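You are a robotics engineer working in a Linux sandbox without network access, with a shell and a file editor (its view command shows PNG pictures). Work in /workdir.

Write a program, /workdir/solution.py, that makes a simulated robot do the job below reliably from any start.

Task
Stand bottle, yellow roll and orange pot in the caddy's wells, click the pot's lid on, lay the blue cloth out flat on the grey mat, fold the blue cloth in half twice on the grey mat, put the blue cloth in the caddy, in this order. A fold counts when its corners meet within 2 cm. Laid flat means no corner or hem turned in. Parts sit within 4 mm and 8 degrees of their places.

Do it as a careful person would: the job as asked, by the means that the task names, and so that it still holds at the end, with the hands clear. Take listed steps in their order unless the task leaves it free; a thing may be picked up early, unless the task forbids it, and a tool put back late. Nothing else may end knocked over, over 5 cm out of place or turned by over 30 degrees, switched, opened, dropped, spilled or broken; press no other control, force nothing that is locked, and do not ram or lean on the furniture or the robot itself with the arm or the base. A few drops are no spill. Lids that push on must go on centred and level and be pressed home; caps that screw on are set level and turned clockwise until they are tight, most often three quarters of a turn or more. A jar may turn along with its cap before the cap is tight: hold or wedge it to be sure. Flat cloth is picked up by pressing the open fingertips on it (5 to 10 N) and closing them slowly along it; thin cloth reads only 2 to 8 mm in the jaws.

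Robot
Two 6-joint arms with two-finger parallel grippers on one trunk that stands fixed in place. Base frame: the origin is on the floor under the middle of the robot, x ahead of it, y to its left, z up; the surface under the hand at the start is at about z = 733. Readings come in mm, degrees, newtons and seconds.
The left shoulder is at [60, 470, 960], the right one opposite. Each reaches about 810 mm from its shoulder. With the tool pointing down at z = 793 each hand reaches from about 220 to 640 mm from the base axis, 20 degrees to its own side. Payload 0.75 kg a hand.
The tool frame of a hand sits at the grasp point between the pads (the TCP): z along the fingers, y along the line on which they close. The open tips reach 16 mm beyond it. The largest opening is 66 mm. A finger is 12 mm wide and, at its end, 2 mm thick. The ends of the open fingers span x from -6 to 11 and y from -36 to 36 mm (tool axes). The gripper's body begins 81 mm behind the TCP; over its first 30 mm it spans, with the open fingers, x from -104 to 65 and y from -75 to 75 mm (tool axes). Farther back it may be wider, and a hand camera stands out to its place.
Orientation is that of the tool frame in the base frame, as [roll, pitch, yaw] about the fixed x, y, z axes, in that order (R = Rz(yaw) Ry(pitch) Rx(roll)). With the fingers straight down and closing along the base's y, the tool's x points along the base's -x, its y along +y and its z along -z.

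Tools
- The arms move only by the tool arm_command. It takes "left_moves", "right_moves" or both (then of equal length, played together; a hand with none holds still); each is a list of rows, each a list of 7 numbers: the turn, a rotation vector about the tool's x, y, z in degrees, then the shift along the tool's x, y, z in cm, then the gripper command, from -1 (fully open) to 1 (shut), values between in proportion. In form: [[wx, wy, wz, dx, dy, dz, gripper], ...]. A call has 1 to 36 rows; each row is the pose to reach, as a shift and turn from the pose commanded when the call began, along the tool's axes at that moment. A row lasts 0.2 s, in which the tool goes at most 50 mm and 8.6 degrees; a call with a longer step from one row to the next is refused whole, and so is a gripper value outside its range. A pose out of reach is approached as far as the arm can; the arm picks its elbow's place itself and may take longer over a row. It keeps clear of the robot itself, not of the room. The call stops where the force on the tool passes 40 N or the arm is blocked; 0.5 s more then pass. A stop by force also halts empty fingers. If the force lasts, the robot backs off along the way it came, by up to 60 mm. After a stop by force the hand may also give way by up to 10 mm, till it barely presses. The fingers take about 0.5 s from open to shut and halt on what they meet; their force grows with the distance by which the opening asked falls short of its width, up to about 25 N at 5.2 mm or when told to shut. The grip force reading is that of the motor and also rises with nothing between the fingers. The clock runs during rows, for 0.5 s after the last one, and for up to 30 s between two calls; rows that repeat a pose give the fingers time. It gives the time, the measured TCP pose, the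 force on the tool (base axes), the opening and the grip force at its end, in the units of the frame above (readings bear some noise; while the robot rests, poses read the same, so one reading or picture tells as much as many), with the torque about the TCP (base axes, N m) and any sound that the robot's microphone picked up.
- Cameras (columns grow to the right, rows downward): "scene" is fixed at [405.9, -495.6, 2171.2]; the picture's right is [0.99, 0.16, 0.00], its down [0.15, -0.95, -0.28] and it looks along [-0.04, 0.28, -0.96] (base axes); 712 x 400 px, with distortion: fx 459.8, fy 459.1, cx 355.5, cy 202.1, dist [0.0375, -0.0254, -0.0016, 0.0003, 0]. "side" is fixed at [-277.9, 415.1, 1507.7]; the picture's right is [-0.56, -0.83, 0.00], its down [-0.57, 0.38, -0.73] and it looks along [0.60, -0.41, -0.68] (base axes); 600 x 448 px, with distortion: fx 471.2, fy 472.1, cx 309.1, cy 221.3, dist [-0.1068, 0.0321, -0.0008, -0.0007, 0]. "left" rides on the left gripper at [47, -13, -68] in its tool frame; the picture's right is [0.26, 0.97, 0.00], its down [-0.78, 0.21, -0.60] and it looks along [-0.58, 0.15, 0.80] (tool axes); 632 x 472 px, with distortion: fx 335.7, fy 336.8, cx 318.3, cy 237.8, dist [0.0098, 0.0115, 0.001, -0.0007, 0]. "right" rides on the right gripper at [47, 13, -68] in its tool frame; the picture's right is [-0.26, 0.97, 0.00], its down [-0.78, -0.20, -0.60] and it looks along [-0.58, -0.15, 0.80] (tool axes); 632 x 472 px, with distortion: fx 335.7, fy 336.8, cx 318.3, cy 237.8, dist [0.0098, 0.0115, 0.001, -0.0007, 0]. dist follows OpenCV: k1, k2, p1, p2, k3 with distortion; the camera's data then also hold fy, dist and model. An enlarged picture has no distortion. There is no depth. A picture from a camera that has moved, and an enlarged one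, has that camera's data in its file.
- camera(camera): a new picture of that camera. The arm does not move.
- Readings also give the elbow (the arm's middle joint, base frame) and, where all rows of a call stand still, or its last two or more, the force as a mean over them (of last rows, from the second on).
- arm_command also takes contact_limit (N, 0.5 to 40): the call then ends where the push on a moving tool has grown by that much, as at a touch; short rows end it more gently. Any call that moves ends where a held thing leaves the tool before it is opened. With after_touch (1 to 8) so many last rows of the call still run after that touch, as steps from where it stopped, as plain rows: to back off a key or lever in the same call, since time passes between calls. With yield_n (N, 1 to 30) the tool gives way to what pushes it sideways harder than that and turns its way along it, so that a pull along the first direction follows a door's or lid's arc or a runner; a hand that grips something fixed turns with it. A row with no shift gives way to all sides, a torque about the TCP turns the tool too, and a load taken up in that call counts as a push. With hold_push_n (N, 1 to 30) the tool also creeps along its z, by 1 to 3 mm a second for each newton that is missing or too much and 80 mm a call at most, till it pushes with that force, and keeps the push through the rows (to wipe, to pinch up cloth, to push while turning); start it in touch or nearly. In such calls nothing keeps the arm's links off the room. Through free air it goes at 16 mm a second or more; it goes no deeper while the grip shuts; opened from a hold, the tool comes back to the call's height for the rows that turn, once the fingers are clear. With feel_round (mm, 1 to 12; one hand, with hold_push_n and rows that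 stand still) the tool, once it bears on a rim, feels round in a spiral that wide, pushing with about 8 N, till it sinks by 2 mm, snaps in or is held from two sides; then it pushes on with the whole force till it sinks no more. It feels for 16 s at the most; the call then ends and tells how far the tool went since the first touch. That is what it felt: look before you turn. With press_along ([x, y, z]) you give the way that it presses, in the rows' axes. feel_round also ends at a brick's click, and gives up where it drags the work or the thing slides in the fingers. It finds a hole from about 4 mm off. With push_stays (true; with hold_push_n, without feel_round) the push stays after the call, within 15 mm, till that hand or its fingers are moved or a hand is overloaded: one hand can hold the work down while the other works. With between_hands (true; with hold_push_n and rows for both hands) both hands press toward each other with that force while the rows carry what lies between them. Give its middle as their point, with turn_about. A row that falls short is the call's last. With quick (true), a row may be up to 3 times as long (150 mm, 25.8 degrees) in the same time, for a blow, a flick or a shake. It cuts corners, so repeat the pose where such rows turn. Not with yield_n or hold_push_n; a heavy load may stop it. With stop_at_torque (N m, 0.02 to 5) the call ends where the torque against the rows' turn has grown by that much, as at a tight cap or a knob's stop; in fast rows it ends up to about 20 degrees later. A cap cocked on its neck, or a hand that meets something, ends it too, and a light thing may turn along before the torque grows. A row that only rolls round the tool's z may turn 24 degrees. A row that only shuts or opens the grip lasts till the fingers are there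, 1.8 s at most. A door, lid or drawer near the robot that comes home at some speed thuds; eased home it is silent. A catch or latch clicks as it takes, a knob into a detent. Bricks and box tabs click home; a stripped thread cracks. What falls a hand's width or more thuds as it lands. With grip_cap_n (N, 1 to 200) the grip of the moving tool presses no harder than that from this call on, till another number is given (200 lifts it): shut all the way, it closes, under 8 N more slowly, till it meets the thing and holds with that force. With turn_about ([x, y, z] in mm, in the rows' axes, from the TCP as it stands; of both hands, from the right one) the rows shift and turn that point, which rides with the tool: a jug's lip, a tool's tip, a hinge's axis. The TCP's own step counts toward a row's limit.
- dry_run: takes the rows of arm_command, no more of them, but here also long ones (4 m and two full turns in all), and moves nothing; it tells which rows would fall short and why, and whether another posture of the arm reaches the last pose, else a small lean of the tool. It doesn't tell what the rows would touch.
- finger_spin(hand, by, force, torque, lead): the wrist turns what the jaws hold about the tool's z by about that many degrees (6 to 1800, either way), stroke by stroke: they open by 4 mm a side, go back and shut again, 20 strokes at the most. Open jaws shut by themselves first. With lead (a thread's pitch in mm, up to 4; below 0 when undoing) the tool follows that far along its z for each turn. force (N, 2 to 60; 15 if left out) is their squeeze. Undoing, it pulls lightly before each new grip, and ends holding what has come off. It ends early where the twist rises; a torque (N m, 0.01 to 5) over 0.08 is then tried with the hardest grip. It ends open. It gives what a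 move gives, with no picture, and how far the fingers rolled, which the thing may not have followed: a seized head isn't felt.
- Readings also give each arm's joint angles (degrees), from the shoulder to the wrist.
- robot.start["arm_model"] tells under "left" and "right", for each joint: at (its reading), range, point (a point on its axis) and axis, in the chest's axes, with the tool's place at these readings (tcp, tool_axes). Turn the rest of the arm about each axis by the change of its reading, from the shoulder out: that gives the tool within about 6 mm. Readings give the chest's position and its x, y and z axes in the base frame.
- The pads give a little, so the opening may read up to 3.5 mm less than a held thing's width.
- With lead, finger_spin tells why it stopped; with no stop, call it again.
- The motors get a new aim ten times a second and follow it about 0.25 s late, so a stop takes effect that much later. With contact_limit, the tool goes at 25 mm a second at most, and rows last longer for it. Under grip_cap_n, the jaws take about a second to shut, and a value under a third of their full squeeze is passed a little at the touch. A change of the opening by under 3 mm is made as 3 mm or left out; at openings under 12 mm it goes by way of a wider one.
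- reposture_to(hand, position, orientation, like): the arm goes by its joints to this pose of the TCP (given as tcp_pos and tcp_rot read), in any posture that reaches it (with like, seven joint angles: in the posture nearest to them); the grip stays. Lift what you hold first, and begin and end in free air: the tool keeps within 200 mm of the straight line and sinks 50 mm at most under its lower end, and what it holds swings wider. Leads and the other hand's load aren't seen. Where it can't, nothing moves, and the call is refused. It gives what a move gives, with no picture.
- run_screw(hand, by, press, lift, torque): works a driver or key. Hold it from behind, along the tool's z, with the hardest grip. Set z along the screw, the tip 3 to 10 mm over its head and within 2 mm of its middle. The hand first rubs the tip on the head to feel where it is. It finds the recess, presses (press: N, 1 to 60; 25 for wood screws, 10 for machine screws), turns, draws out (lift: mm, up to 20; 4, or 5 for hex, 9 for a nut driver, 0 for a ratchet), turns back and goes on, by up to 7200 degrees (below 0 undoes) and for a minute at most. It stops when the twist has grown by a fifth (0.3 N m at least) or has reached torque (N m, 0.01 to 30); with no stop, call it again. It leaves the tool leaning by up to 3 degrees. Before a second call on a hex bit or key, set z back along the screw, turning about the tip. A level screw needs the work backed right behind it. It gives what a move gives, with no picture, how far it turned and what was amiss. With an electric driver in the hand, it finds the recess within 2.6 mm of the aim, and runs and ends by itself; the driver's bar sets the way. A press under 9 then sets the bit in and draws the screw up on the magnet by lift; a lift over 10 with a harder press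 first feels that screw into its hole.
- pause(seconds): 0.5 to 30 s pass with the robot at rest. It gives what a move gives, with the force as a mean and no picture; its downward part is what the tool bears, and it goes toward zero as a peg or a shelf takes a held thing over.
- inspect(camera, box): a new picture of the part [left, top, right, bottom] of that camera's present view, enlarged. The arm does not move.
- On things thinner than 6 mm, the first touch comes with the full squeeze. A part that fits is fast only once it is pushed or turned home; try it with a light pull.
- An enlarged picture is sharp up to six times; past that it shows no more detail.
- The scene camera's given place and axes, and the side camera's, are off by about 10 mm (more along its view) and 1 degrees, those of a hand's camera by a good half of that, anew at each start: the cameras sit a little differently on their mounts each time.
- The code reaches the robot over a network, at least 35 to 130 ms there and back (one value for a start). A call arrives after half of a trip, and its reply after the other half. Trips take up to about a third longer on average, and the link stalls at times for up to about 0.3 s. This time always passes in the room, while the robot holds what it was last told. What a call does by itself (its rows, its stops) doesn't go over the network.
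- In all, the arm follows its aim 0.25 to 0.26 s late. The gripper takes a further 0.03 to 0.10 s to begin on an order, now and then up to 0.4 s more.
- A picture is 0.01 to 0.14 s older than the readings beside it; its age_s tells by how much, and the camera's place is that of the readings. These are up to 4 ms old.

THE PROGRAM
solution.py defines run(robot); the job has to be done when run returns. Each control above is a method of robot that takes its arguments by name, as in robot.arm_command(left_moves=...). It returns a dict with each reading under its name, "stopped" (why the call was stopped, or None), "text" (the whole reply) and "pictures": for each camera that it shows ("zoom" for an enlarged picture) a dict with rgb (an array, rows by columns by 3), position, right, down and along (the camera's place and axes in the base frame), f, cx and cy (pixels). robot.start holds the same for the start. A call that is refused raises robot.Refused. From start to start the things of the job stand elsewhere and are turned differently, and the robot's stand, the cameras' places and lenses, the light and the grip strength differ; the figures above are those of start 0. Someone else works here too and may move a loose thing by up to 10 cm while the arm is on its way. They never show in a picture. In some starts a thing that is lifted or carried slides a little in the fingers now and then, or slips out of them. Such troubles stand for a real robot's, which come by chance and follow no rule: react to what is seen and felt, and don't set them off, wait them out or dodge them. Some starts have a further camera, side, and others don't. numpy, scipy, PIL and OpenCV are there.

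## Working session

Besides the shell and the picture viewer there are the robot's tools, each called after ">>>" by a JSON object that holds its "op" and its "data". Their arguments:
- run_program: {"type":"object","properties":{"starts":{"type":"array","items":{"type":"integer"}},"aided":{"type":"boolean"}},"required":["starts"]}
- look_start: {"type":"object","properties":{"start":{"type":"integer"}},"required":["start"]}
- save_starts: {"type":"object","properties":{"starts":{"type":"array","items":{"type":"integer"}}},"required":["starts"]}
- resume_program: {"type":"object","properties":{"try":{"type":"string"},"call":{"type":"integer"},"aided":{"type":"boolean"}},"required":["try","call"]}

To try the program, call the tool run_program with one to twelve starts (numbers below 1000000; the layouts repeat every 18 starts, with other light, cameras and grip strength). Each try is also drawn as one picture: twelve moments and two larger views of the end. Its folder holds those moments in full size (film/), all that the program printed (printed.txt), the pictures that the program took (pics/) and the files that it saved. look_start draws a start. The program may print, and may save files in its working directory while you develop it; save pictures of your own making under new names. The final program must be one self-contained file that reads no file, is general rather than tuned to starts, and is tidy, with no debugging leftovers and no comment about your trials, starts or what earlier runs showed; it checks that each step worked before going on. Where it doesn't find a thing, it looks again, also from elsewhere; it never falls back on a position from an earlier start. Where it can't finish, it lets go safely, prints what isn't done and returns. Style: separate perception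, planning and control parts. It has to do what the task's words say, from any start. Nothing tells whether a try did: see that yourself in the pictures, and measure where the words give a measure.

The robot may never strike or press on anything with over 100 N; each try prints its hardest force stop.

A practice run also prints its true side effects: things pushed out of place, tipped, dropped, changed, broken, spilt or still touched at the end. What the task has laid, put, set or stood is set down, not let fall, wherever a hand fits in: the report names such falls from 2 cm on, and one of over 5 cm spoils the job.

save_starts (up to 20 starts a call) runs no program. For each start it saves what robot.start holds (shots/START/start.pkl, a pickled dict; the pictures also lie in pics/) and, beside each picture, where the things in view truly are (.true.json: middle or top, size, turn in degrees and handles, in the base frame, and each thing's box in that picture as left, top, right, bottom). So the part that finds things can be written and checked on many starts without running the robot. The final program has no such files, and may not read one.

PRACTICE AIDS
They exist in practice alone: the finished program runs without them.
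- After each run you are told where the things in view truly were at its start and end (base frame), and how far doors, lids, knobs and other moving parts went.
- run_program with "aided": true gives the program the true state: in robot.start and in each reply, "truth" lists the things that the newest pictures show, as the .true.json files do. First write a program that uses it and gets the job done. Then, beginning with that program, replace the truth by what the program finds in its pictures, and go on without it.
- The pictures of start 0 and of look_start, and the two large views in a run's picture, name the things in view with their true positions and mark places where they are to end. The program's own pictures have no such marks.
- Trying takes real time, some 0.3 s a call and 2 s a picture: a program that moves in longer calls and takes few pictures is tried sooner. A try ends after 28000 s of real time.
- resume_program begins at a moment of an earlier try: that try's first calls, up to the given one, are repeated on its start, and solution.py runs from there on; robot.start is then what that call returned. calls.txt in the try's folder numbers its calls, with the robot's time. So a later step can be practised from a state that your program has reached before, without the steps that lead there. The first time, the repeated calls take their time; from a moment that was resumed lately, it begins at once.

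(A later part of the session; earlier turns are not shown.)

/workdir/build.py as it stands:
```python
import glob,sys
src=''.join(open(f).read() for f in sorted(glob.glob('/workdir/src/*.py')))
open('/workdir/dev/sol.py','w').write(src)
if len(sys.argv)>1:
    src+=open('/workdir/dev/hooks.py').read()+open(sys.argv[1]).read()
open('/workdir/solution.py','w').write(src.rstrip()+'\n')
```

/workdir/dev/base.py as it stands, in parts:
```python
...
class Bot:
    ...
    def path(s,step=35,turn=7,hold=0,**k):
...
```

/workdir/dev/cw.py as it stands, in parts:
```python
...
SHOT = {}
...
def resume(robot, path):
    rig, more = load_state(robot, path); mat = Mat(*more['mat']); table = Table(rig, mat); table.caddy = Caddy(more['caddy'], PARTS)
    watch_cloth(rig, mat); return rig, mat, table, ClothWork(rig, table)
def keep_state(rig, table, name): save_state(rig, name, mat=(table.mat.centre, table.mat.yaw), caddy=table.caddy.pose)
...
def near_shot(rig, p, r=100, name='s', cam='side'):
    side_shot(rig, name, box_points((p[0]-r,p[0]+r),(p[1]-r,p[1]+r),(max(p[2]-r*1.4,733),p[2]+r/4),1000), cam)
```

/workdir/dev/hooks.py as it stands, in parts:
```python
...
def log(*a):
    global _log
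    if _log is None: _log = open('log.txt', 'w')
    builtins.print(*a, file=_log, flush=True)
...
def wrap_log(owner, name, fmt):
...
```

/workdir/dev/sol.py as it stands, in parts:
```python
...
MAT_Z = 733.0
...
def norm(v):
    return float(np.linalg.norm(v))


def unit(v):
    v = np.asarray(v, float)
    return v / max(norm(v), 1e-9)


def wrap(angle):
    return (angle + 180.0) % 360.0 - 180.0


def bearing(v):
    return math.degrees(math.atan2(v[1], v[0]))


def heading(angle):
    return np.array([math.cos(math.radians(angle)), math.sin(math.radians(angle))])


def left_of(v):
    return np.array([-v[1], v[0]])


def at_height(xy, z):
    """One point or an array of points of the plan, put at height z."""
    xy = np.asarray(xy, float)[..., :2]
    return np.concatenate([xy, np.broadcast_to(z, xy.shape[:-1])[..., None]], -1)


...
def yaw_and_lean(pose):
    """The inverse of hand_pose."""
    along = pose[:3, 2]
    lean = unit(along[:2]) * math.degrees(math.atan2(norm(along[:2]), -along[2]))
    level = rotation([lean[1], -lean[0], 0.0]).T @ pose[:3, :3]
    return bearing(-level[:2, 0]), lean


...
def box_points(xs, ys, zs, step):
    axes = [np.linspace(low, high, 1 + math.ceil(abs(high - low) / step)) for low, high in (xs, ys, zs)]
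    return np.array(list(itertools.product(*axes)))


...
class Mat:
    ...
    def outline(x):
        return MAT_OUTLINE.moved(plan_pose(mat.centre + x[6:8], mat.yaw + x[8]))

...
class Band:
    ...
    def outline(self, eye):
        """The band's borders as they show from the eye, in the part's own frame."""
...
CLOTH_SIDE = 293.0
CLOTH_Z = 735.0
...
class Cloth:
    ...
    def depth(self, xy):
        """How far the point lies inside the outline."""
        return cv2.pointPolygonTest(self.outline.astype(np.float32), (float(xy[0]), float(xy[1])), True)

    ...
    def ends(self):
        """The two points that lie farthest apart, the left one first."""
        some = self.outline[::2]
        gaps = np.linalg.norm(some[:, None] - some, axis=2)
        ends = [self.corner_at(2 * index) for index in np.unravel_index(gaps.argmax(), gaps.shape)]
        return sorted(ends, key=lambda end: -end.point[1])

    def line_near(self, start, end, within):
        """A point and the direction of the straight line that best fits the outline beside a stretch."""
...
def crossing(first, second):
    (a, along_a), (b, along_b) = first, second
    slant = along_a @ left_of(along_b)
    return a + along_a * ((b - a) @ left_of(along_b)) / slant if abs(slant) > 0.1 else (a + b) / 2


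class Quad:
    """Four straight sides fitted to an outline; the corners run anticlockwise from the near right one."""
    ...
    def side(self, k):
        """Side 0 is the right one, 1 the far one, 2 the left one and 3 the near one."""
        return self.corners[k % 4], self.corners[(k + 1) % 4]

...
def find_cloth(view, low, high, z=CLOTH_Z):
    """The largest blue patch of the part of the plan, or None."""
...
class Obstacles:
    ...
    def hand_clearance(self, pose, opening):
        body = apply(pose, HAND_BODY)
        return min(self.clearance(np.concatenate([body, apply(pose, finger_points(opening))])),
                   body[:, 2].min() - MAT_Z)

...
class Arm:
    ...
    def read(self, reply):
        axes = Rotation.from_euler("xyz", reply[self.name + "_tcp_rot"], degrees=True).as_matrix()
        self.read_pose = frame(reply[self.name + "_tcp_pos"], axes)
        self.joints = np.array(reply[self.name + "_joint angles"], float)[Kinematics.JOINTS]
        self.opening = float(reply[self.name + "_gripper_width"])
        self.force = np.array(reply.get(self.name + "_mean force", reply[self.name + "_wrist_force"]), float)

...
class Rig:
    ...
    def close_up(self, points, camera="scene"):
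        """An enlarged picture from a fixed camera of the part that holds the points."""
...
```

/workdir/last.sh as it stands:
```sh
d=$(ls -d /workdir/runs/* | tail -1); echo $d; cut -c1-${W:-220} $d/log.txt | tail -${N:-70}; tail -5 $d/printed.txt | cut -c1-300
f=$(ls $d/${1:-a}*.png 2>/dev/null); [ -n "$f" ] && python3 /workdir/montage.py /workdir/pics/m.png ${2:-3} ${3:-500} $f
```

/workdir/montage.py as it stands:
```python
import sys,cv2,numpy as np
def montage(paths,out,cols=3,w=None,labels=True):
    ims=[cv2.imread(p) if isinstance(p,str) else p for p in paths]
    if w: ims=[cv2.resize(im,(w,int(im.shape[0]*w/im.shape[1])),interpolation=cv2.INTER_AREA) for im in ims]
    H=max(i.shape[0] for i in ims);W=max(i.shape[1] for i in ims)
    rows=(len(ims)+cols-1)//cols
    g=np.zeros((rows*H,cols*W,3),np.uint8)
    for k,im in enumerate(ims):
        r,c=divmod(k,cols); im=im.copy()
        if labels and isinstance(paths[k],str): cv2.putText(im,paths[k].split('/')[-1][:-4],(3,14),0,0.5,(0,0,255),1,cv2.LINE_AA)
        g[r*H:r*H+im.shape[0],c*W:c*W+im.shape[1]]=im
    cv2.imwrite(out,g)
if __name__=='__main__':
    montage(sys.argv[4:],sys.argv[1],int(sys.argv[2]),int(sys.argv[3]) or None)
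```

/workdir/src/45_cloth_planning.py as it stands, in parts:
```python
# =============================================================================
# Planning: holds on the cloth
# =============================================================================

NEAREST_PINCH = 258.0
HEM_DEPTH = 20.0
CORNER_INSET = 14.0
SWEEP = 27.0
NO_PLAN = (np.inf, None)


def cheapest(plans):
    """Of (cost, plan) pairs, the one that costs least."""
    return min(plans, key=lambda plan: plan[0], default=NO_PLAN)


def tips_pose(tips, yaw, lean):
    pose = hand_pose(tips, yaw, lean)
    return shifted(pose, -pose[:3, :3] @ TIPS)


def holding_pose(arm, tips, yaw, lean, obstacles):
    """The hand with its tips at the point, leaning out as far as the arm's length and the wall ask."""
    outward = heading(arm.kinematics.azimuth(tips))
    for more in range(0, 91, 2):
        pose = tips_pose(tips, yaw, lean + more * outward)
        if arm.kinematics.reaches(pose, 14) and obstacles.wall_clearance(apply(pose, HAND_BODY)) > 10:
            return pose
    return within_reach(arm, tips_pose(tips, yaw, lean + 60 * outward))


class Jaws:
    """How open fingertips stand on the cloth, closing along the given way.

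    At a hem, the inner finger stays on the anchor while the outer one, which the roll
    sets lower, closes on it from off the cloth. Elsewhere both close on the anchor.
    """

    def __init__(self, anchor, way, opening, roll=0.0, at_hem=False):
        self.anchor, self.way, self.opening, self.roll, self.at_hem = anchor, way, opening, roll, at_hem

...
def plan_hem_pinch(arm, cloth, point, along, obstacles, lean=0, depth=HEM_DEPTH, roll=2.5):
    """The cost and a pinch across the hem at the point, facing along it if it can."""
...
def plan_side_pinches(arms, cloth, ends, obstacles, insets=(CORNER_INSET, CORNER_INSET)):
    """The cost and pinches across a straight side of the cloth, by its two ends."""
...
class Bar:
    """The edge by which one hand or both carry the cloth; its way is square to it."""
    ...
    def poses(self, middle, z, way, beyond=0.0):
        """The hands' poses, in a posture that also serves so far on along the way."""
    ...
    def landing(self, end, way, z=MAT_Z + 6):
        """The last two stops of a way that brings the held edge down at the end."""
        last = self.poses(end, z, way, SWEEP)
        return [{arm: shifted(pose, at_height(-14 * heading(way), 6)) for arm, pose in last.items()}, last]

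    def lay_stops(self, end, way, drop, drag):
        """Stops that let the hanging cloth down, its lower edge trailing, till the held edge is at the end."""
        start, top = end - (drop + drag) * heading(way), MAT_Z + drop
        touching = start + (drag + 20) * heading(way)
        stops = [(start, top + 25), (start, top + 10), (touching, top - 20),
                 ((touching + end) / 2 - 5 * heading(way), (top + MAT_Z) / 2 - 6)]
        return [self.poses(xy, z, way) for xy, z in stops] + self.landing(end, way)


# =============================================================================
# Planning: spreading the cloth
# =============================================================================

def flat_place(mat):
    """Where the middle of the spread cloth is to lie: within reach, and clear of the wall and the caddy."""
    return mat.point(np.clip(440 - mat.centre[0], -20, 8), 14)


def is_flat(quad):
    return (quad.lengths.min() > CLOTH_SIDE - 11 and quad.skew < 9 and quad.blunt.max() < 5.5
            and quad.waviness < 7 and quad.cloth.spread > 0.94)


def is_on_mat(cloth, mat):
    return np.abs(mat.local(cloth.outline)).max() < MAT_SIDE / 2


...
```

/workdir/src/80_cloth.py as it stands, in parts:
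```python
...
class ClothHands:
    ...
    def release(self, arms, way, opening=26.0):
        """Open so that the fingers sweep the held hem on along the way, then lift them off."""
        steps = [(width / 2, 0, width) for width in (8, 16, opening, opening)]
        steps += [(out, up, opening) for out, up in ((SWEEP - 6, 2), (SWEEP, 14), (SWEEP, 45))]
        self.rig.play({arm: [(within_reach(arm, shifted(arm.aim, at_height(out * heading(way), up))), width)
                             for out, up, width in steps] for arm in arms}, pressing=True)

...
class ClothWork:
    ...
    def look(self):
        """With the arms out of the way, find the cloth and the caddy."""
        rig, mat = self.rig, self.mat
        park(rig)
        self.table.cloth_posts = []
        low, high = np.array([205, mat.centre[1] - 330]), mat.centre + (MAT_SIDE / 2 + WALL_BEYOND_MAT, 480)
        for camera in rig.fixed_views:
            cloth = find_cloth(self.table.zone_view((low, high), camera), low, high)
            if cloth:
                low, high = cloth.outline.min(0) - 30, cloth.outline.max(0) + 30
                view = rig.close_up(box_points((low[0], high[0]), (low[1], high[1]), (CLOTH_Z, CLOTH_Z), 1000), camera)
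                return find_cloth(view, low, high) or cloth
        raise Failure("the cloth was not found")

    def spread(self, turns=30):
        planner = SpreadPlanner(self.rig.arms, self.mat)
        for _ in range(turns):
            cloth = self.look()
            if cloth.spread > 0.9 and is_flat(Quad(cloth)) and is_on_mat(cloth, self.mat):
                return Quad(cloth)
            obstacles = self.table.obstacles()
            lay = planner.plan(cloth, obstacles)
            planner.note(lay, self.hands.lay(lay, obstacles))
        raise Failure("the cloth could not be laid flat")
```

View /workdir/pics/m.png

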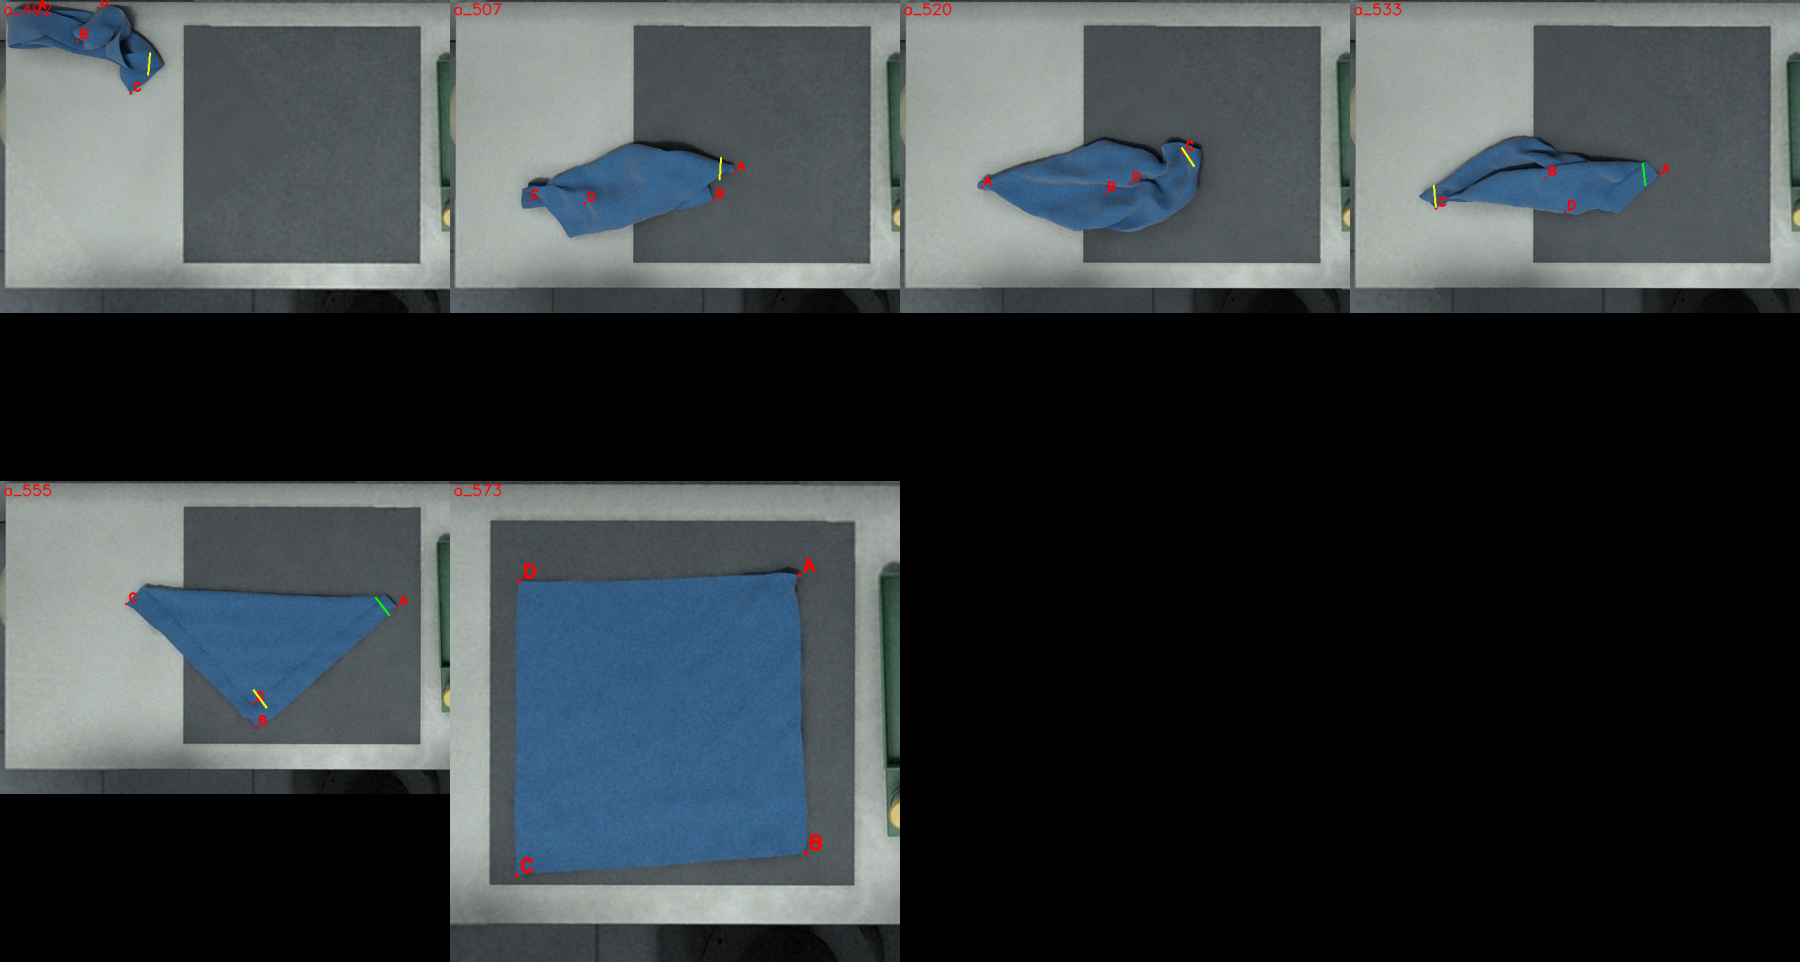

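```bash
cd /workdir; python3 - <<'E'
p='/workdir/src/45_cloth_planning.py';s=open(p).read()
s=s.replace('''        return [self.poses(xy, z, way) for xy, z in stops] + self.landing(end, way)
''','''        return [self.poses(xy, z, way) for xy, z in stops] + self.landing(end, way)

    def fold_stops(self, end, way, shares):
        """Stops on the arch that turns half of the cloth over, at these shares of the way to the end."""
        span = CLOTH_SIDE - 2 * HEM_DEPTH
        return [self.poses(end - (1 - share) * span * heading(way), MAT_Z + 105 * math.sin(math.pi * share) ** 1.2, way)
                for share in shares] + self.landing(end, way)
''')
s+='''# =============================================================================
# Planning: folding and stowing the cloth
# =============================================================================

HALF_SIDE = CLOTH_SIDE / 2
HEM_OVERSHOOT = 3.0


def mirrored(point, source, target):
    """Where a point by the source side lies once that side's ends are on the target side's ends."""
    along, onto = unit(source[1] - source[0]), unit(target[1] - target[0])
    offset = point - (source[0] + source[1]) / 2
    inward = left_of(onto) * np.sign(left_of(onto) @ (source[0] - target[0]))
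    return (target[0] + target[1]) / 2 + (offset @ along) * onto + (abs(offset @ left_of(along)) + HEM_OVERSHOOT) * inward


def drawn_in(mat):
    """Where the hands hold the near hem up so that the far half of the cloth lies within easy reach."""
    return np.array([max(mat.centre[0] - 165, 297) - 52, flat_place(mat)[1]])


def far_corners(cloth, expected):
    """The ends of the hem that still lies on the mat, left and right, near where they are expected; or None."""
    along = unit(expected[1] - expected[0])
    hem = cloth.line_near(expected[0] + 30 * along, expected[1] - 30 * along, 45)
    corners = []
    for point in expected:
        point = crossing(hem, (point, left_of(along)))
        corners.append(crossing(hem, cloth.line_near(point - 15 * left_of(along), point - 60 * left_of(along), 35)))
    whole = abs(norm(corners[1] - corners[0]) - CLOTH_SIDE) < 15 and all(abs(cloth.depth(c)) < 12 for c in corners)
    return corners if whole else None


def plan_second_fold(arms, quad, obstacles):
    """The pinch on the middle of a short side, and that side and the one it is to go on."""
    plans = []
    for arm, k in zip(arms, (2, 0)):
        source, target = quad.side(k), quad.side(k + 2)[::-1]
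        middle, goal = np.mean(source, 0), np.mean(target, 0)
        along = unit(source[1] - source[0]) * -arm.side
        cost, pinch = plan_hem_pinch(arm, quad.cloth, middle, along, obstacles, depth=24, roll=6)
        if pinch:
            last = Bar([pinch], obstacles, bearing(goal - middle)).landing(mirrored(pinch.jaws.anchor, source, target),
                                                                         bearing(goal - middle))[-1][arm]
            cost += norm(yaw_and_lean(last)[1]) + 5 * max(0.0, 10 - obstacles.hand_clearance(last, 30))
            plans.append((cost, (pinch, source, target)))
    return cheapest(plans)[1]


'''
open(p,'w').write(s)
p='/workdir/src/80_cloth.py';s=open(p).read()
s=s.rstrip()+'''

    def fold_first(self, quad):
        """Both hands take the near hem, draw the cloth in and turn the hem over on to the far one."""
        rig, hands, obstacles = self.rig, self.hands, self.table.obstacles()
        source = quad.side(3)
        pinches = plan_side_pinches(rig.arms, quad.cloth, source, obstacles)[1]
        if not pinches or not hands.pinch(pinches):
            return
        bar, drawn = Bar(pinches, obstacles), drawn_in(self.mat)
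        hands.carry([bar.poses(bar.middle, MAT_Z + 70, bar.way), bar.poses(drawn, MAT_Z + 140, 0.0)], speed=90)
        target = drawn + np.array([[200, HALF_SIDE], [200, -HALF_SIDE]])
        cloth = self._sight(drawn + (120, -200), drawn + (280, 200))
        target = (cloth and far_corners(cloth, target)) or target
        left, right = (mirrored(pinch.jaws.anchor, source, target) for pinch in pinches)
        way = bearing(right - left) + 90
        hands.carry(bar.fold_stops((left + right) / 2, way, (0.5, 0.65, 0.8)), speed=100, pressing=True)
        hands.release(rig.arms, way)

    def _sight(self, low, high, camera="scene"):
        view = self.rig.close_up(box_points((low[0], high[0]), (low[1], high[1]), (CLOTH_Z, CLOTH_Z), 1000), camera)
        return find_cloth(view, low, high)

    def fold_second(self, quad):
        """One hand takes both layers of a short side and turns them over on to the other short side."""
        hands, obstacles = self.hands, self.table.obstacles()
        plan = plan_second_fold(self.rig.arms, quad, obstacles)
        if not plan or not hands.pinch(plan[:1]):
            return
        pinch, source, target = plan
        bar = Bar([pinch], obstacles, bearing(left_of(source[1] - source[0])))
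        way = bearing(left_of(target[1] - target[0]))
        hands.carry(bar.fold_stops(mirrored(pinch.jaws.anchor, source, target), way, (0.2, 0.35, 0.5, 0.65, 0.8)),
                    speed=100, pressing=True)
        hands.release(bar.arms, way)


'''
s=s.replace('''                low, high = cloth.outline.min(0) - 30, cloth.outline.max(0) + 30
                view = rig.close_up(box_points((low[0], high[0]), (low[1], high[1]), (CLOTH_Z, CLOTH_Z), 1000), camera)
                return find_cloth(view, low, high) or cloth
''','''                return self._sight(cloth.outline.min(0) - 30, cloth.outline.max(0) + 30, camera) or cloth
''')
open(p,'w').write(s)
E
cat > dev/e32.py <<'E'
exec(open('/workdir/dev/cw.py').read())
def run(robot):
    rig,mat,table,work=resume(robot,'/workdir/runs/035_start2/flat.pkl');SHOT['folding']=1
    wrap_log(None,'far_corners',lambda r,c,e:(r,e.tolist()))
    old=work.hands.release
    def rel(arms,way,**k):
        p=np.mean([a.tips for a in arms],0);near_shot(rig,p,170,'r');old(arms,way,**k)
    work.hands.release=rel
    work.fold_first(Quad(work.look()))
    q=Quad(work.look());near_shot(rig,at_height(q.cloth.centre,735),160);keep_state(rig,table,'fold1')
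    oc=work.hands.carry
    def carry(stops,**k):
        oc(stops[:3],**k);near_shot(rig,list(stops[0])[0].tips,120,'m');return oc(stops[3:],**k)
    work.hands.carry=carry
    work.fold_second(q)
    q=Quad(work.look());near_shot(rig,at_height(q.cloth.centre,735),100);keep_state(rig,table,'fold2')
E
python3 build.py dev/e32.py
```

```text
(no output)
```

>>> {"op": "resume_program", "data": {"try": "035_start2", "call": 573, "aided": true}}

```text
start 2: the program ran to its end; ended at 744 s after 33 calls; force stops 0; side effects: none; picture: runs/036_start2/film.png
truly, at the start (base frame, mm): caddy middle [476.0, -285.0, 745.0], turned 93.0 degrees; small cleaner bottle middle [351.0, 305.0, 782.0], turned 11.0 degrees; bag roll middle [495.0, 275.0, 772.0], turned 150.0 degrees; shard pot middle [299.0, 460.0, 760.0], turned 9.0 degrees; shard pot lid middle [477.0, 379.0, 743.0], turned 96.0 degrees; blue cloth middle [643.0, 373.0, 747.0], its own corners [[682.0, 446.0, 731.0], [636.0, 381.0, 731.0], [554.0, 298.0, 731.0], [687.0, 349.0, 731.0]], 20% lying open; grey mat top [475.0, 29.0, 733.0], turned -90.0 degrees; caddy top [511.0, -283.0, 734.0], turned 93.0 degrees
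truly, at the end (base frame, mm): caddy middle [476.0, -283.0, 745.0], turned 92.0 degrees; small cleaner bottle middle [381.0, -357.0, 786.0], turned 50.0 degrees; bag roll middle [376.0, -209.0, 776.0], turned 84.0 degrees; shard pot middle [377.0, -281.0, 764.0], turned -44.0 degrees; shard pot lid middle [377.0, -281.0, 801.0], turned 94.0 degrees; blue cloth middle [400.0, -29.0, 741.0], its own corners [[473.0, -104.0, 741.0], [445.0, -117.0, 740.0], [434.0, -62.0, 737.0], [465.0, -85.0, 756.0]], 27% lying open; grey mat top [475.0, 29.0, 733.0], turned -90.0 degrees; caddy top [511.0, -282.0, 734.0], turned 92.0 degrees; blue tablet carton middle [268.0, -555.0, 738.0], turned 3.0 degrees
```

```bash
cd /workdir; W=240 bash last.sh a 5 360
```

```text
/workdir/runs/036_start2
LOOK 576 0.97 spread 0.98 diam 415 len [287. 283. 296. 297.] skew 4 blunt [5.3 1.4 3.5 0.7] wav 3.6 c [-17.  13.] gaps [280. 416. 284. 291. 398. 297.] [[605, -102, 745], [325, -106, 738], [302, 183, 740], [599, 181, 736]]
     ._pinch ('l', 'hem', 'roll', 2.5, 'yaw', -86, 'lean', 3, '->', 2.0) ('r', 'hem', 'roll', 2.5, 'yaw', 94, 'lean', 3, '->', 1.7)
LOOK 584 0.67 spread 0.24 diam 296 len [ 88. 284.  59. 296.] skew 9 blunt [1.8 2.3 4.6 3.4] wav 3.8 c [-61.  36.] gaps [242. 356. 282. 280. 373. 225.] [[463, -77, 742], [264, -94, 878], [260, 185, 873], [437, 203, 736]]
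     .far_corners None [[459.522553518311, 188.23766445086477], [459.522553518311, -104.76233554913522]]
LOOK 590 0.49 spread 0.49 diam 321 len [161. 296. 128. 293.] skew 5 blunt [ 1.7 15.3  3.2  3.8] wav 14.3 c [-85.  30.] gaps [ 27. 267. 281. 280. 293.  16.] [[470, -77, 742], [446, -90, 740], [458, 189, 735], [449, 202, 735]]
saved fold1 at call 591 real 54
     ._pinch ('l', 'hem', 'roll', 6.0, 'yaw', 1, 'lean', 0, '->', 2.2)
LOOK 605 0.27 spread 0.27 diam 211 len [160. 160. 145. 151.] skew 6 blunt [ 3.  15.7  1.9  5.2] wav 11.5 c [-79. -62.] gaps [31. 57. 25. 56. 41. 43.] [[474, -105, 741], [446, -118, 740], [435, -63, 737], [466, -86, 756]]
saved fold2 at call 606 real 95
```

View /workdir/pics/m.png

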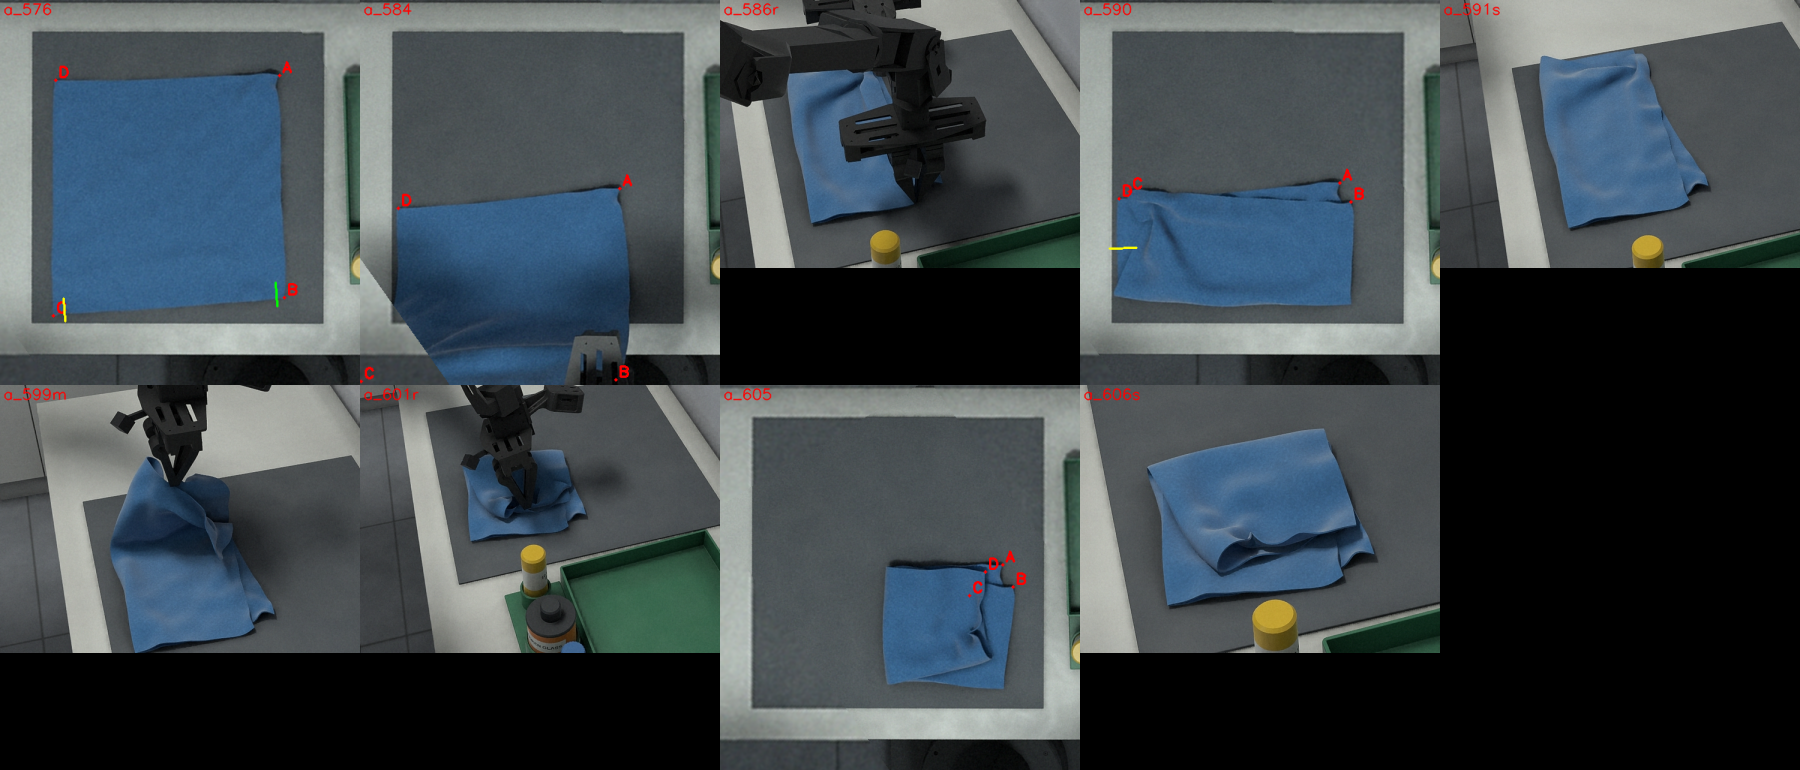

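```bash
cd /workdir; python3 montage.py pics/m.png 3 600 runs/036_start2/a_599m.png runs/036_start2/a_601r.png runs/036_start2/a_606s.png
```

```text
(no output)
```

View /workdir/pics/m.png

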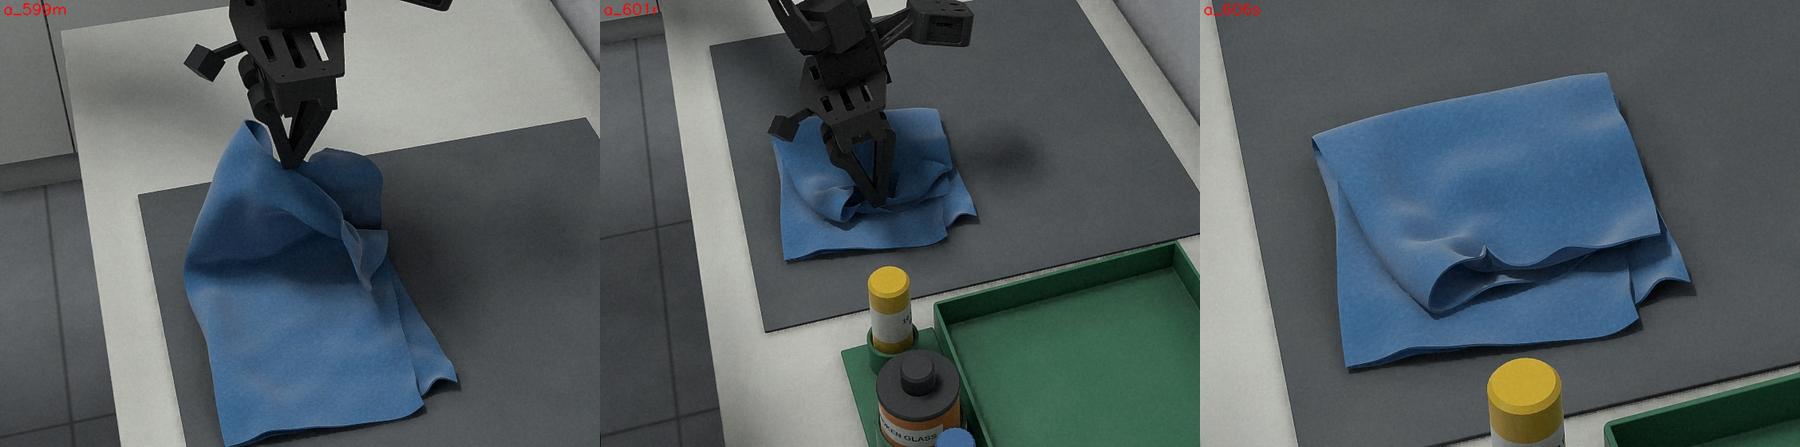

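```bash
cd /workdir; python3 - <<'E'
p='/workdir/src/45_cloth_planning.py';s=open(p).read()
s=s.replace('''def drawn_in(mat):
    """Where the hands hold the near hem up so that the far half of the cloth lies within easy reach."""
    return np.array([max(mat.centre[0] - 165, 297) - 52, flat_place(mat)[1]])
''','''def drawing_in(quad, mat):
    """How far to draw the spread cloth, along its own sides, for its far half to lie within easy reach."""
    near, far = (np.mean(quad.side(k), 0) for k in (3, 1))
    return unit(far - near) * (max(mat.centre[0] - 162, 300) + HALF_SIDE - far[0])
''')
s=s.replace("CLOTH_SIDE) < 15 and all","CLOTH_SIDE) < 25 and all")
s=s.replace('''def is_flat(quad):
    return (quad.lengths.min() > CLOTH_SIDE - 11 and quad.skew < 9 and quad.blunt.max() < 5.5
            and quad.waviness < 7 and quad.cloth.spread > 0.94)
''','''def is_flat(quad, leeway):
    """Whether the outline is the whole cloth's; a leeway of 1 lets slight wrinkles pass."""
    return (quad.lengths.min() > CLOTH_SIDE - 7 - 5 * leeway and quad.skew < 4.5 + 4 * leeway
            and quad.blunt.max() < 6 + 2 * leeway and quad.waviness < 6 + 2 * leeway and quad.cloth.spread > 0.95)
''')
open(p,'w').write(s)
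p='/workdir/src/80_cloth.py';s=open(p).read()
s=s.replace('''        bar, drawn = Bar(pinches, obstacles), drawn_in(self.mat)
        hands.carry([bar.poses(bar.middle, MAT_Z + 70, bar.way), bar.poses(drawn, MAT_Z + 140, 0.0)], speed=90)
        target = drawn + np.array([[200, HALF_SIDE], [200, -HALF_SIDE]])
        cloth = self._sight(drawn + (120, -200), drawn + (280, 200))
''','''        bar, shift = Bar(pinches, obstacles), drawing_in(quad, self.mat)
        target = np.array(quad.side(1)[::-1]) + shift
        drawn = target.mean(0) + 195 * unit(shift)
        hands.carry([bar.poses(bar.middle, MAT_Z + 70, bar.way), bar.poses(drawn, MAT_Z + 140, bar.way)], speed=90)
        cloth = self._sight(target.min(0) - (85, 45), target.max(0) + (60, 45))
''')
s=s.replace('''        for _ in range(turns):
            cloth = self.look()
            if cloth.spread > 0.9 and is_flat(Quad(cloth)) and is_on_mat(cloth, self.mat):
                return Quad(cloth)
''','''        nearly = 0
        for _ in range(turns):
            cloth = self.look()
            if cloth.spread > 0.93:
                if is_flat(Quad(cloth), min(nearly / 3, 1.0)) and is_on_mat(cloth, self.mat):
                    return Quad(cloth)
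                nearly += 1
''')
open(p,'w').write(s)
E
cat >> dev/cw.py <<'E'
def counter(name):
    p = '/workdir/dev/' + name + '.count'; k = int(open(p).read()) if os.path.exists(p) else 0; open(p, 'w').write(str(k+1)); return k
def fold2(work, quad, inset=73, depth=24, roll=6, peak=105, over=0, more=0, zend=6, opening=None):
    rig, hands, ob = work.rig, work.hands, work.table.obstacles(); L = rig.left
    source, target = quad.side(2), quad.side(0)[::-1]; along = unit(source[0]-source[1])
    pinch = plan_hem_pinch(L, quad.cloth, source[0]-inset*along, along, ob, depth=depth, roll=roll)[1]
    if opening: pinch.jaws.opening = opening
    if not hands.pinch([pinch]): return
    bar = Bar([pinch], ob, bearing(left_of(source[1]-source[0]))); way = bearing(left_of(target[1]-target[0])); w = heading(way)
    end = mirrored(pinch.jaws.anchor, source, target) + more*w; a = pinch.jaws.anchor
    st_ = [bar.poses(a+(end-a)*s, MAT_Z+peak*math.sin(math.pi*s)**1.2, bar.way+s*wrap(way-bar.way)) for s in (.2,.35,.5,.65,.8)]
    hands.carry(st_[:3], speed=100); near_shot(rig, L.tips, 120, 'm')
    if over: tail = [bar.poses(end-50*w, MAT_Z+80, way), bar.poses(end+over*w, MAT_Z+40, way), bar.poses(end, MAT_Z+zend, way)]
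    else: tail = st_[3:] + bar.landing(end, way, MAT_Z+zend)
    hands.carry(tail, speed=100, pressing=True); near_shot(rig, L.tips, 100, 'r'); log('  tips', L.tips, 'want', end, L.force)
    hands.release([L], way)
E
cat > dev/e33.py <<'E'
exec(open('/workdir/dev/cw.py').read())
VARS=[dict(inset=30,depth=20,roll=5,zend=9),dict(inset=55,depth=20,roll=5,over=15,zend=9)]
def run(robot):
    rig,mat,table,work=resume(robot,'/workdir/runs/035_start2/flat.pkl')
    wrap_log(None,'far_corners',lambda r,c,e:(r,e.round().tolist()))
    for V in VARS:
        SHOT['folding']=0;q=work.spread(14);SHOT['folding']=1;log('VAR',V)
        work.fold_first(q);q=Quad(work.look())
        fold2(work,q,**V)
        q=Quad(work.look());near_shot(rig,at_height(q.cloth.centre,735),100)
E
python3 build.py dev/e33.py
```

```text
(no output)
```

>>> {"op": "resume_program", "data": {"try": "035_start2", "call": 573, "aided": true}}

```text
start 2: the program crashed; ended at 1164 s after 256 calls; force stops 0; side effects: none; picture: runs/037_start2/film.png
truly, at the start (base frame, mm): caddy middle [476.0, -285.0, 745.0], turned 93.0 degrees; small cleaner bottle middle [351.0, 305.0, 782.0], turned 11.0 degrees; bag roll middle [495.0, 275.0, 772.0], turned 150.0 degrees; shard pot middle [299.0, 460.0, 760.0], turned 9.0 degrees; shard pot lid middle [477.0, 379.0, 743.0], turned 96.0 degrees; blue cloth middle [643.0, 373.0, 747.0], its own corners [[682.0, 446.0, 731.0], [636.0, 381.0, 731.0], [554.0, 298.0, 731.0], [687.0, 349.0, 731.0]], 20% lying open; grey mat top [475.0, 29.0, 733.0], turned -90.0 degrees; caddy top [511.0, -283.0, 734.0], turned 93.0 degrees
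truly, at the end (base frame, mm): caddy middle [476.0, -283.0, 745.0], turned 92.0 degrees; small cleaner bottle middle [381.0, -357.0, 786.0], turned 50.0 degrees; bag roll middle [376.0, -209.0, 776.0], turned 84.0 degrees; shard pot middle [377.0, -281.0, 764.0], turned -44.0 degrees; shard pot lid middle [377.0, -281.0, 801.0], turned 94.0 degrees; blue cloth middle [458.0, 32.0, 735.0], its own corners [[320.0, -124.0, 742.0], [597.0, -90.0, 744.0], [600.0, 181.0, 734.0], [313.0, 157.0, 734.0]], 95% lying open; grey mat top [475.0, 29.0, 733.0], turned -90.0 degrees; caddy top [511.0, -282.0, 734.0], turned 92.0 degrees
Traceback (most recent call last):
  File "solution.py", line 2386, in run
    SHOT['folding']=0;q=work.spread(14);SHOT['folding']=1;log('VAR',V)
                        ~~~~~~~~~~~^^^^
  File "solution.py", line 2234, in spread
    raise Failure("the cloth could not be laid flat")
<run_path>.Failure: the cloth could not be laid flat
```

```bash
cd /workdir; W=200 bash last.sh a 6 300
```

```text
/workdir/runs/037_start2
LOOK 576 0.97 spread 0.98 diam 415 len [287. 282. 296. 296.] skew 4 blunt [5.2 1.3 2.7 0.6] wav 3.5 c [-17.  13.]
     .plan side 2 stalled 0
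     ._pinch ('l', 'hem', 'roll', 2.5, 'yaw', -86, 'lean', 3, '->', 2.0) ('r', 'hem', 'roll', 2.5, 'yaw', 94, 'lean', 3, '->', 1.7)
     .stretch 273 lean 4
LOOK 590 0.89 spread 0.90 diam 401 len [265. 284. 264. 290.] skew 1 blunt [ 0.8  0.2 -7.6  3.3] wav 7.0 c [-15.  18.]
     .plan side 2 stalled 1
     ._pinch ('l', 'hem', 'roll', 2.5, 'yaw', -93, 'lean', 3, '->', 2.4) ('r', 'hem', 'roll', 2.5, 'yaw', 87, 'lean', 3, '->', 2.0)
     .stretch 267 lean 4
LOOK 604 0.98 spread 0.99 diam 414 len [294. 288. 295. 293.] skew 2 blunt [ 4.3  1.6 12.   2.7] wav 5.8 c [-16.  27.]
     .plan side 2 stalled 2
     ._pinch ('l', 'hem', 'roll', 2.5, 'yaw', -92, 'lean', 3, '->', 2.0) ('r', 'hem', 'roll', 2.5, 'yaw', 88, 'lean', 3, '->', 2.2)
   [text] 616 ['stopped in row 2 (right hand): the held thing left the tool; the commanded pose is now the measured one']
     .stretch 303 lean 4
     .carry LOST 1.9 0.0
LOOK 622 0.45 spread 0.43 diam 359
     .plan diagonal 2 stalled 5
   [text] 630 ['right hand out of reach, approached as far as the arm can: row 7 (row 7: joint 2 at its end (1 is at the shoulder); short by 0.0 mm and 0.0 degrees)']
   [text] 631 ['right hand out of reach, approached as far as the arm can: row 3 (row 3: joint 2 at its end (1 is at the shoulder); short by 0.0 mm and 0.0 degrees)']
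     ._pinch ('l', 'spot', 'roll', 0.0, 'yaw', -177, 'lean', -3, '->', 2.4) ('r', 'spot', 'roll', 0.0, 'yaw', 83, 'lean', 27, '->', 0.0)
   [text] 637 ["right hand out of reach, approached as far as the arm can: row 1 (row 1: the arm would meet the robot's body; short by 4.0 mm and 0.0 degrees)"]
   [text] 638 ["right hand out of reach, approached as far as the arm can: row 4 (row 4: the arm would meet the robot's body; short by 0.0 mm and 0.0 degrees)"]
   [text] 639 ["right hand out of reach, approached as far as the arm can: row 1 (row 1: the arm would meet the robot's body; short by 0.0 mm and 0.0 degrees)"]
     ._pinch ('r', 'spot', 'roll', 0.0, 'yaw', 83, 'lean', 27, '->', 0.0)
LOOK 646 0.45 spread 0.43 diam 357
     .plan diagonal 2 stalled 5
     ._pinch ('l', 'spot', 'roll', 0.0, 'yaw', -169, 'lean', 0, '->', 2.4) ('r', 'spot', 'roll', 0.0, 'yaw', 71, 'lean', 18, '->', 0.0)
     ._pinch ('r', 'spot', 'roll', 0.0, 'yaw', 71, 'lean', 18, '->', 0.0)
LOOK 669 0.44 spread 0.41 diam 353
     .plan diagonal 2 stalled 5
     ._pinch ('l', 'spot', 'roll', 0.0, 'yaw', -164, 'lean', 3, '->', 2.7) ('r', 'spot', 'roll', 0.0, 'yaw', 56, 'lean', 15, '->', 2.2)
     .stretch 381 lean 4
LOOK 697 0.59 spread 0.58 diam 416
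     .plan side 2 stalled 0
     ._pinch ('l', 'spot', 'roll', 0.0, 'yaw', -59, 'lean', 9, '->', 0.0) ('r', 'spot', 'roll', 0.0, 'yaw', -239, 'lean', 9, '->', 2.0)
     ._pinch ('l', 'spot', 'roll', 0.0, 'yaw', -59, 'lean', 9, '->', 2.4)
     .stretch 247 lean 10
LOOK 724 0.77 spread 0.79 diam 377 len [252. 264. 256. 266.] skew 3 blunt [ 4.6  8.1 -0.   5. ] wav 17.8 c [-0. 20.]
     .plan side 2 stalled 0
     ._pinch ('l', 'hem', 'roll', 2.5, 'yaw', -93, 'lean', 3, '->', 2.2) ('r', 'hem', 'roll', 2.5, 'yaw', 87, 'lean', 3, '->', 1.9)
     .stretch 272 lean 4
LOOK 739 0.95 spread 0.98 diam 412 len [291. 289. 293. 290.] skew 3 blunt [3.8 3.6 6.  3.4] wav 7.4 c [-18.   1.]
     .plan side 2 stalled 0
     ._pinch ('l', 'hem', 'roll', 2.5, 'yaw', -87, 'lean', 3, '->', 2.4) ('r', 'hem', 'roll', 2.5, 'yaw', 93, 'lean', 3, '->', 2.0)
     .stretch 266 lean 4
LOOK 756 0.96 spread 0.98 diam 420 len [292. 292. 292. 291.] skew 3 blunt [ 0.8  1.2 11.3  0.7] wav 4.3 c [-16.  29.]
     .plan side 2 stalled 1
     ._pinch ('l', 'hem', 'roll', 2.5, 'yaw', -91, 'lean', 3, '->', 2.0) ('r', 'hem', 'roll', 2.5, 'yaw', 89, 'lean', 3, '->', 2.0)
     .stretch 268 lean 4
LOOK 770 0.98 spread 0.99 diam 411 len [288. 290. 295. 294.] skew 3 blunt [0.9 8.6 8.5 7.4] wav 2.7 c [-16.  -1.]
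     .plan side 2 stalled 2
     ._pinch ('l', 'hem', 'roll', 2.5, 'yaw', -88, 'lean', 3, '->', 1.9) ('r', 'hem', 'roll', 2.5, 'yaw', 92, 'lean', 3, '->', 2.0)
     .stretch 278 lean 4
LOOK 787 1.0 spread 0.99 diam 416 len [291. 292. 296. 293.] skew 2 blunt [ 9.7  1.9 12.1  0.8] wav 3.8 c [-20.  19.]
     .plan side 2 stalled 3
     ._pinch ('l', 'hem', 'roll', 2.5, 'yaw', -87, 'lean', 3, '->', 2.0) ('r', 'hem', 'roll', 2.5, 'yaw', 93, 'lean', 3, '->', 2.2)
     .stretch 272 lean 4
LOOK 803 0.97 spread 0.99 diam 406 len [294. 287. 296. 297.] skew 1 blunt [ 0.5 12.6  9.  10.6] wav 7.2 c [-17.   7.]
     .plan side 2 stalled 4
     ._pinch ('l', 'hem', 'roll', 2.5, 'yaw', -89, 'lean', 3, '->', 1.7) ('r', 'hem', 'roll', 2.5, 'yaw', 91, 'lean', 3, '->', 2.0)
     .stretch 286 lean 4
LOOK 818 0.96 spread 0.97 diam 412 len [291. 278. 293. 292.] skew 3 blunt [ 5.6  1.9 12.3 -0.1] wav 5.0 c [-16.  16.]
     .plan side 2 stalled 5
     ._pinch ('l', 'hem', 'roll', 2.5, 'yaw', -91, 'lean', 3, '->', 2.0) ('r', 'hem', 'roll', 2.5, 'yaw', 89, 'lean', 3, '->', 2.4)
     .stretch 266 lean 4
    SHOT['folding']=0;q=work.spread(14);SHOT['folding']=1;log('VAR',V)
                        ~~~~~~~~~~~^^^^
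  File "solution.py", line 2234, in spread
    raise Failure("the cloth could not be laid flat")
<run_path>.Failure: the cloth could not be laid flat
```

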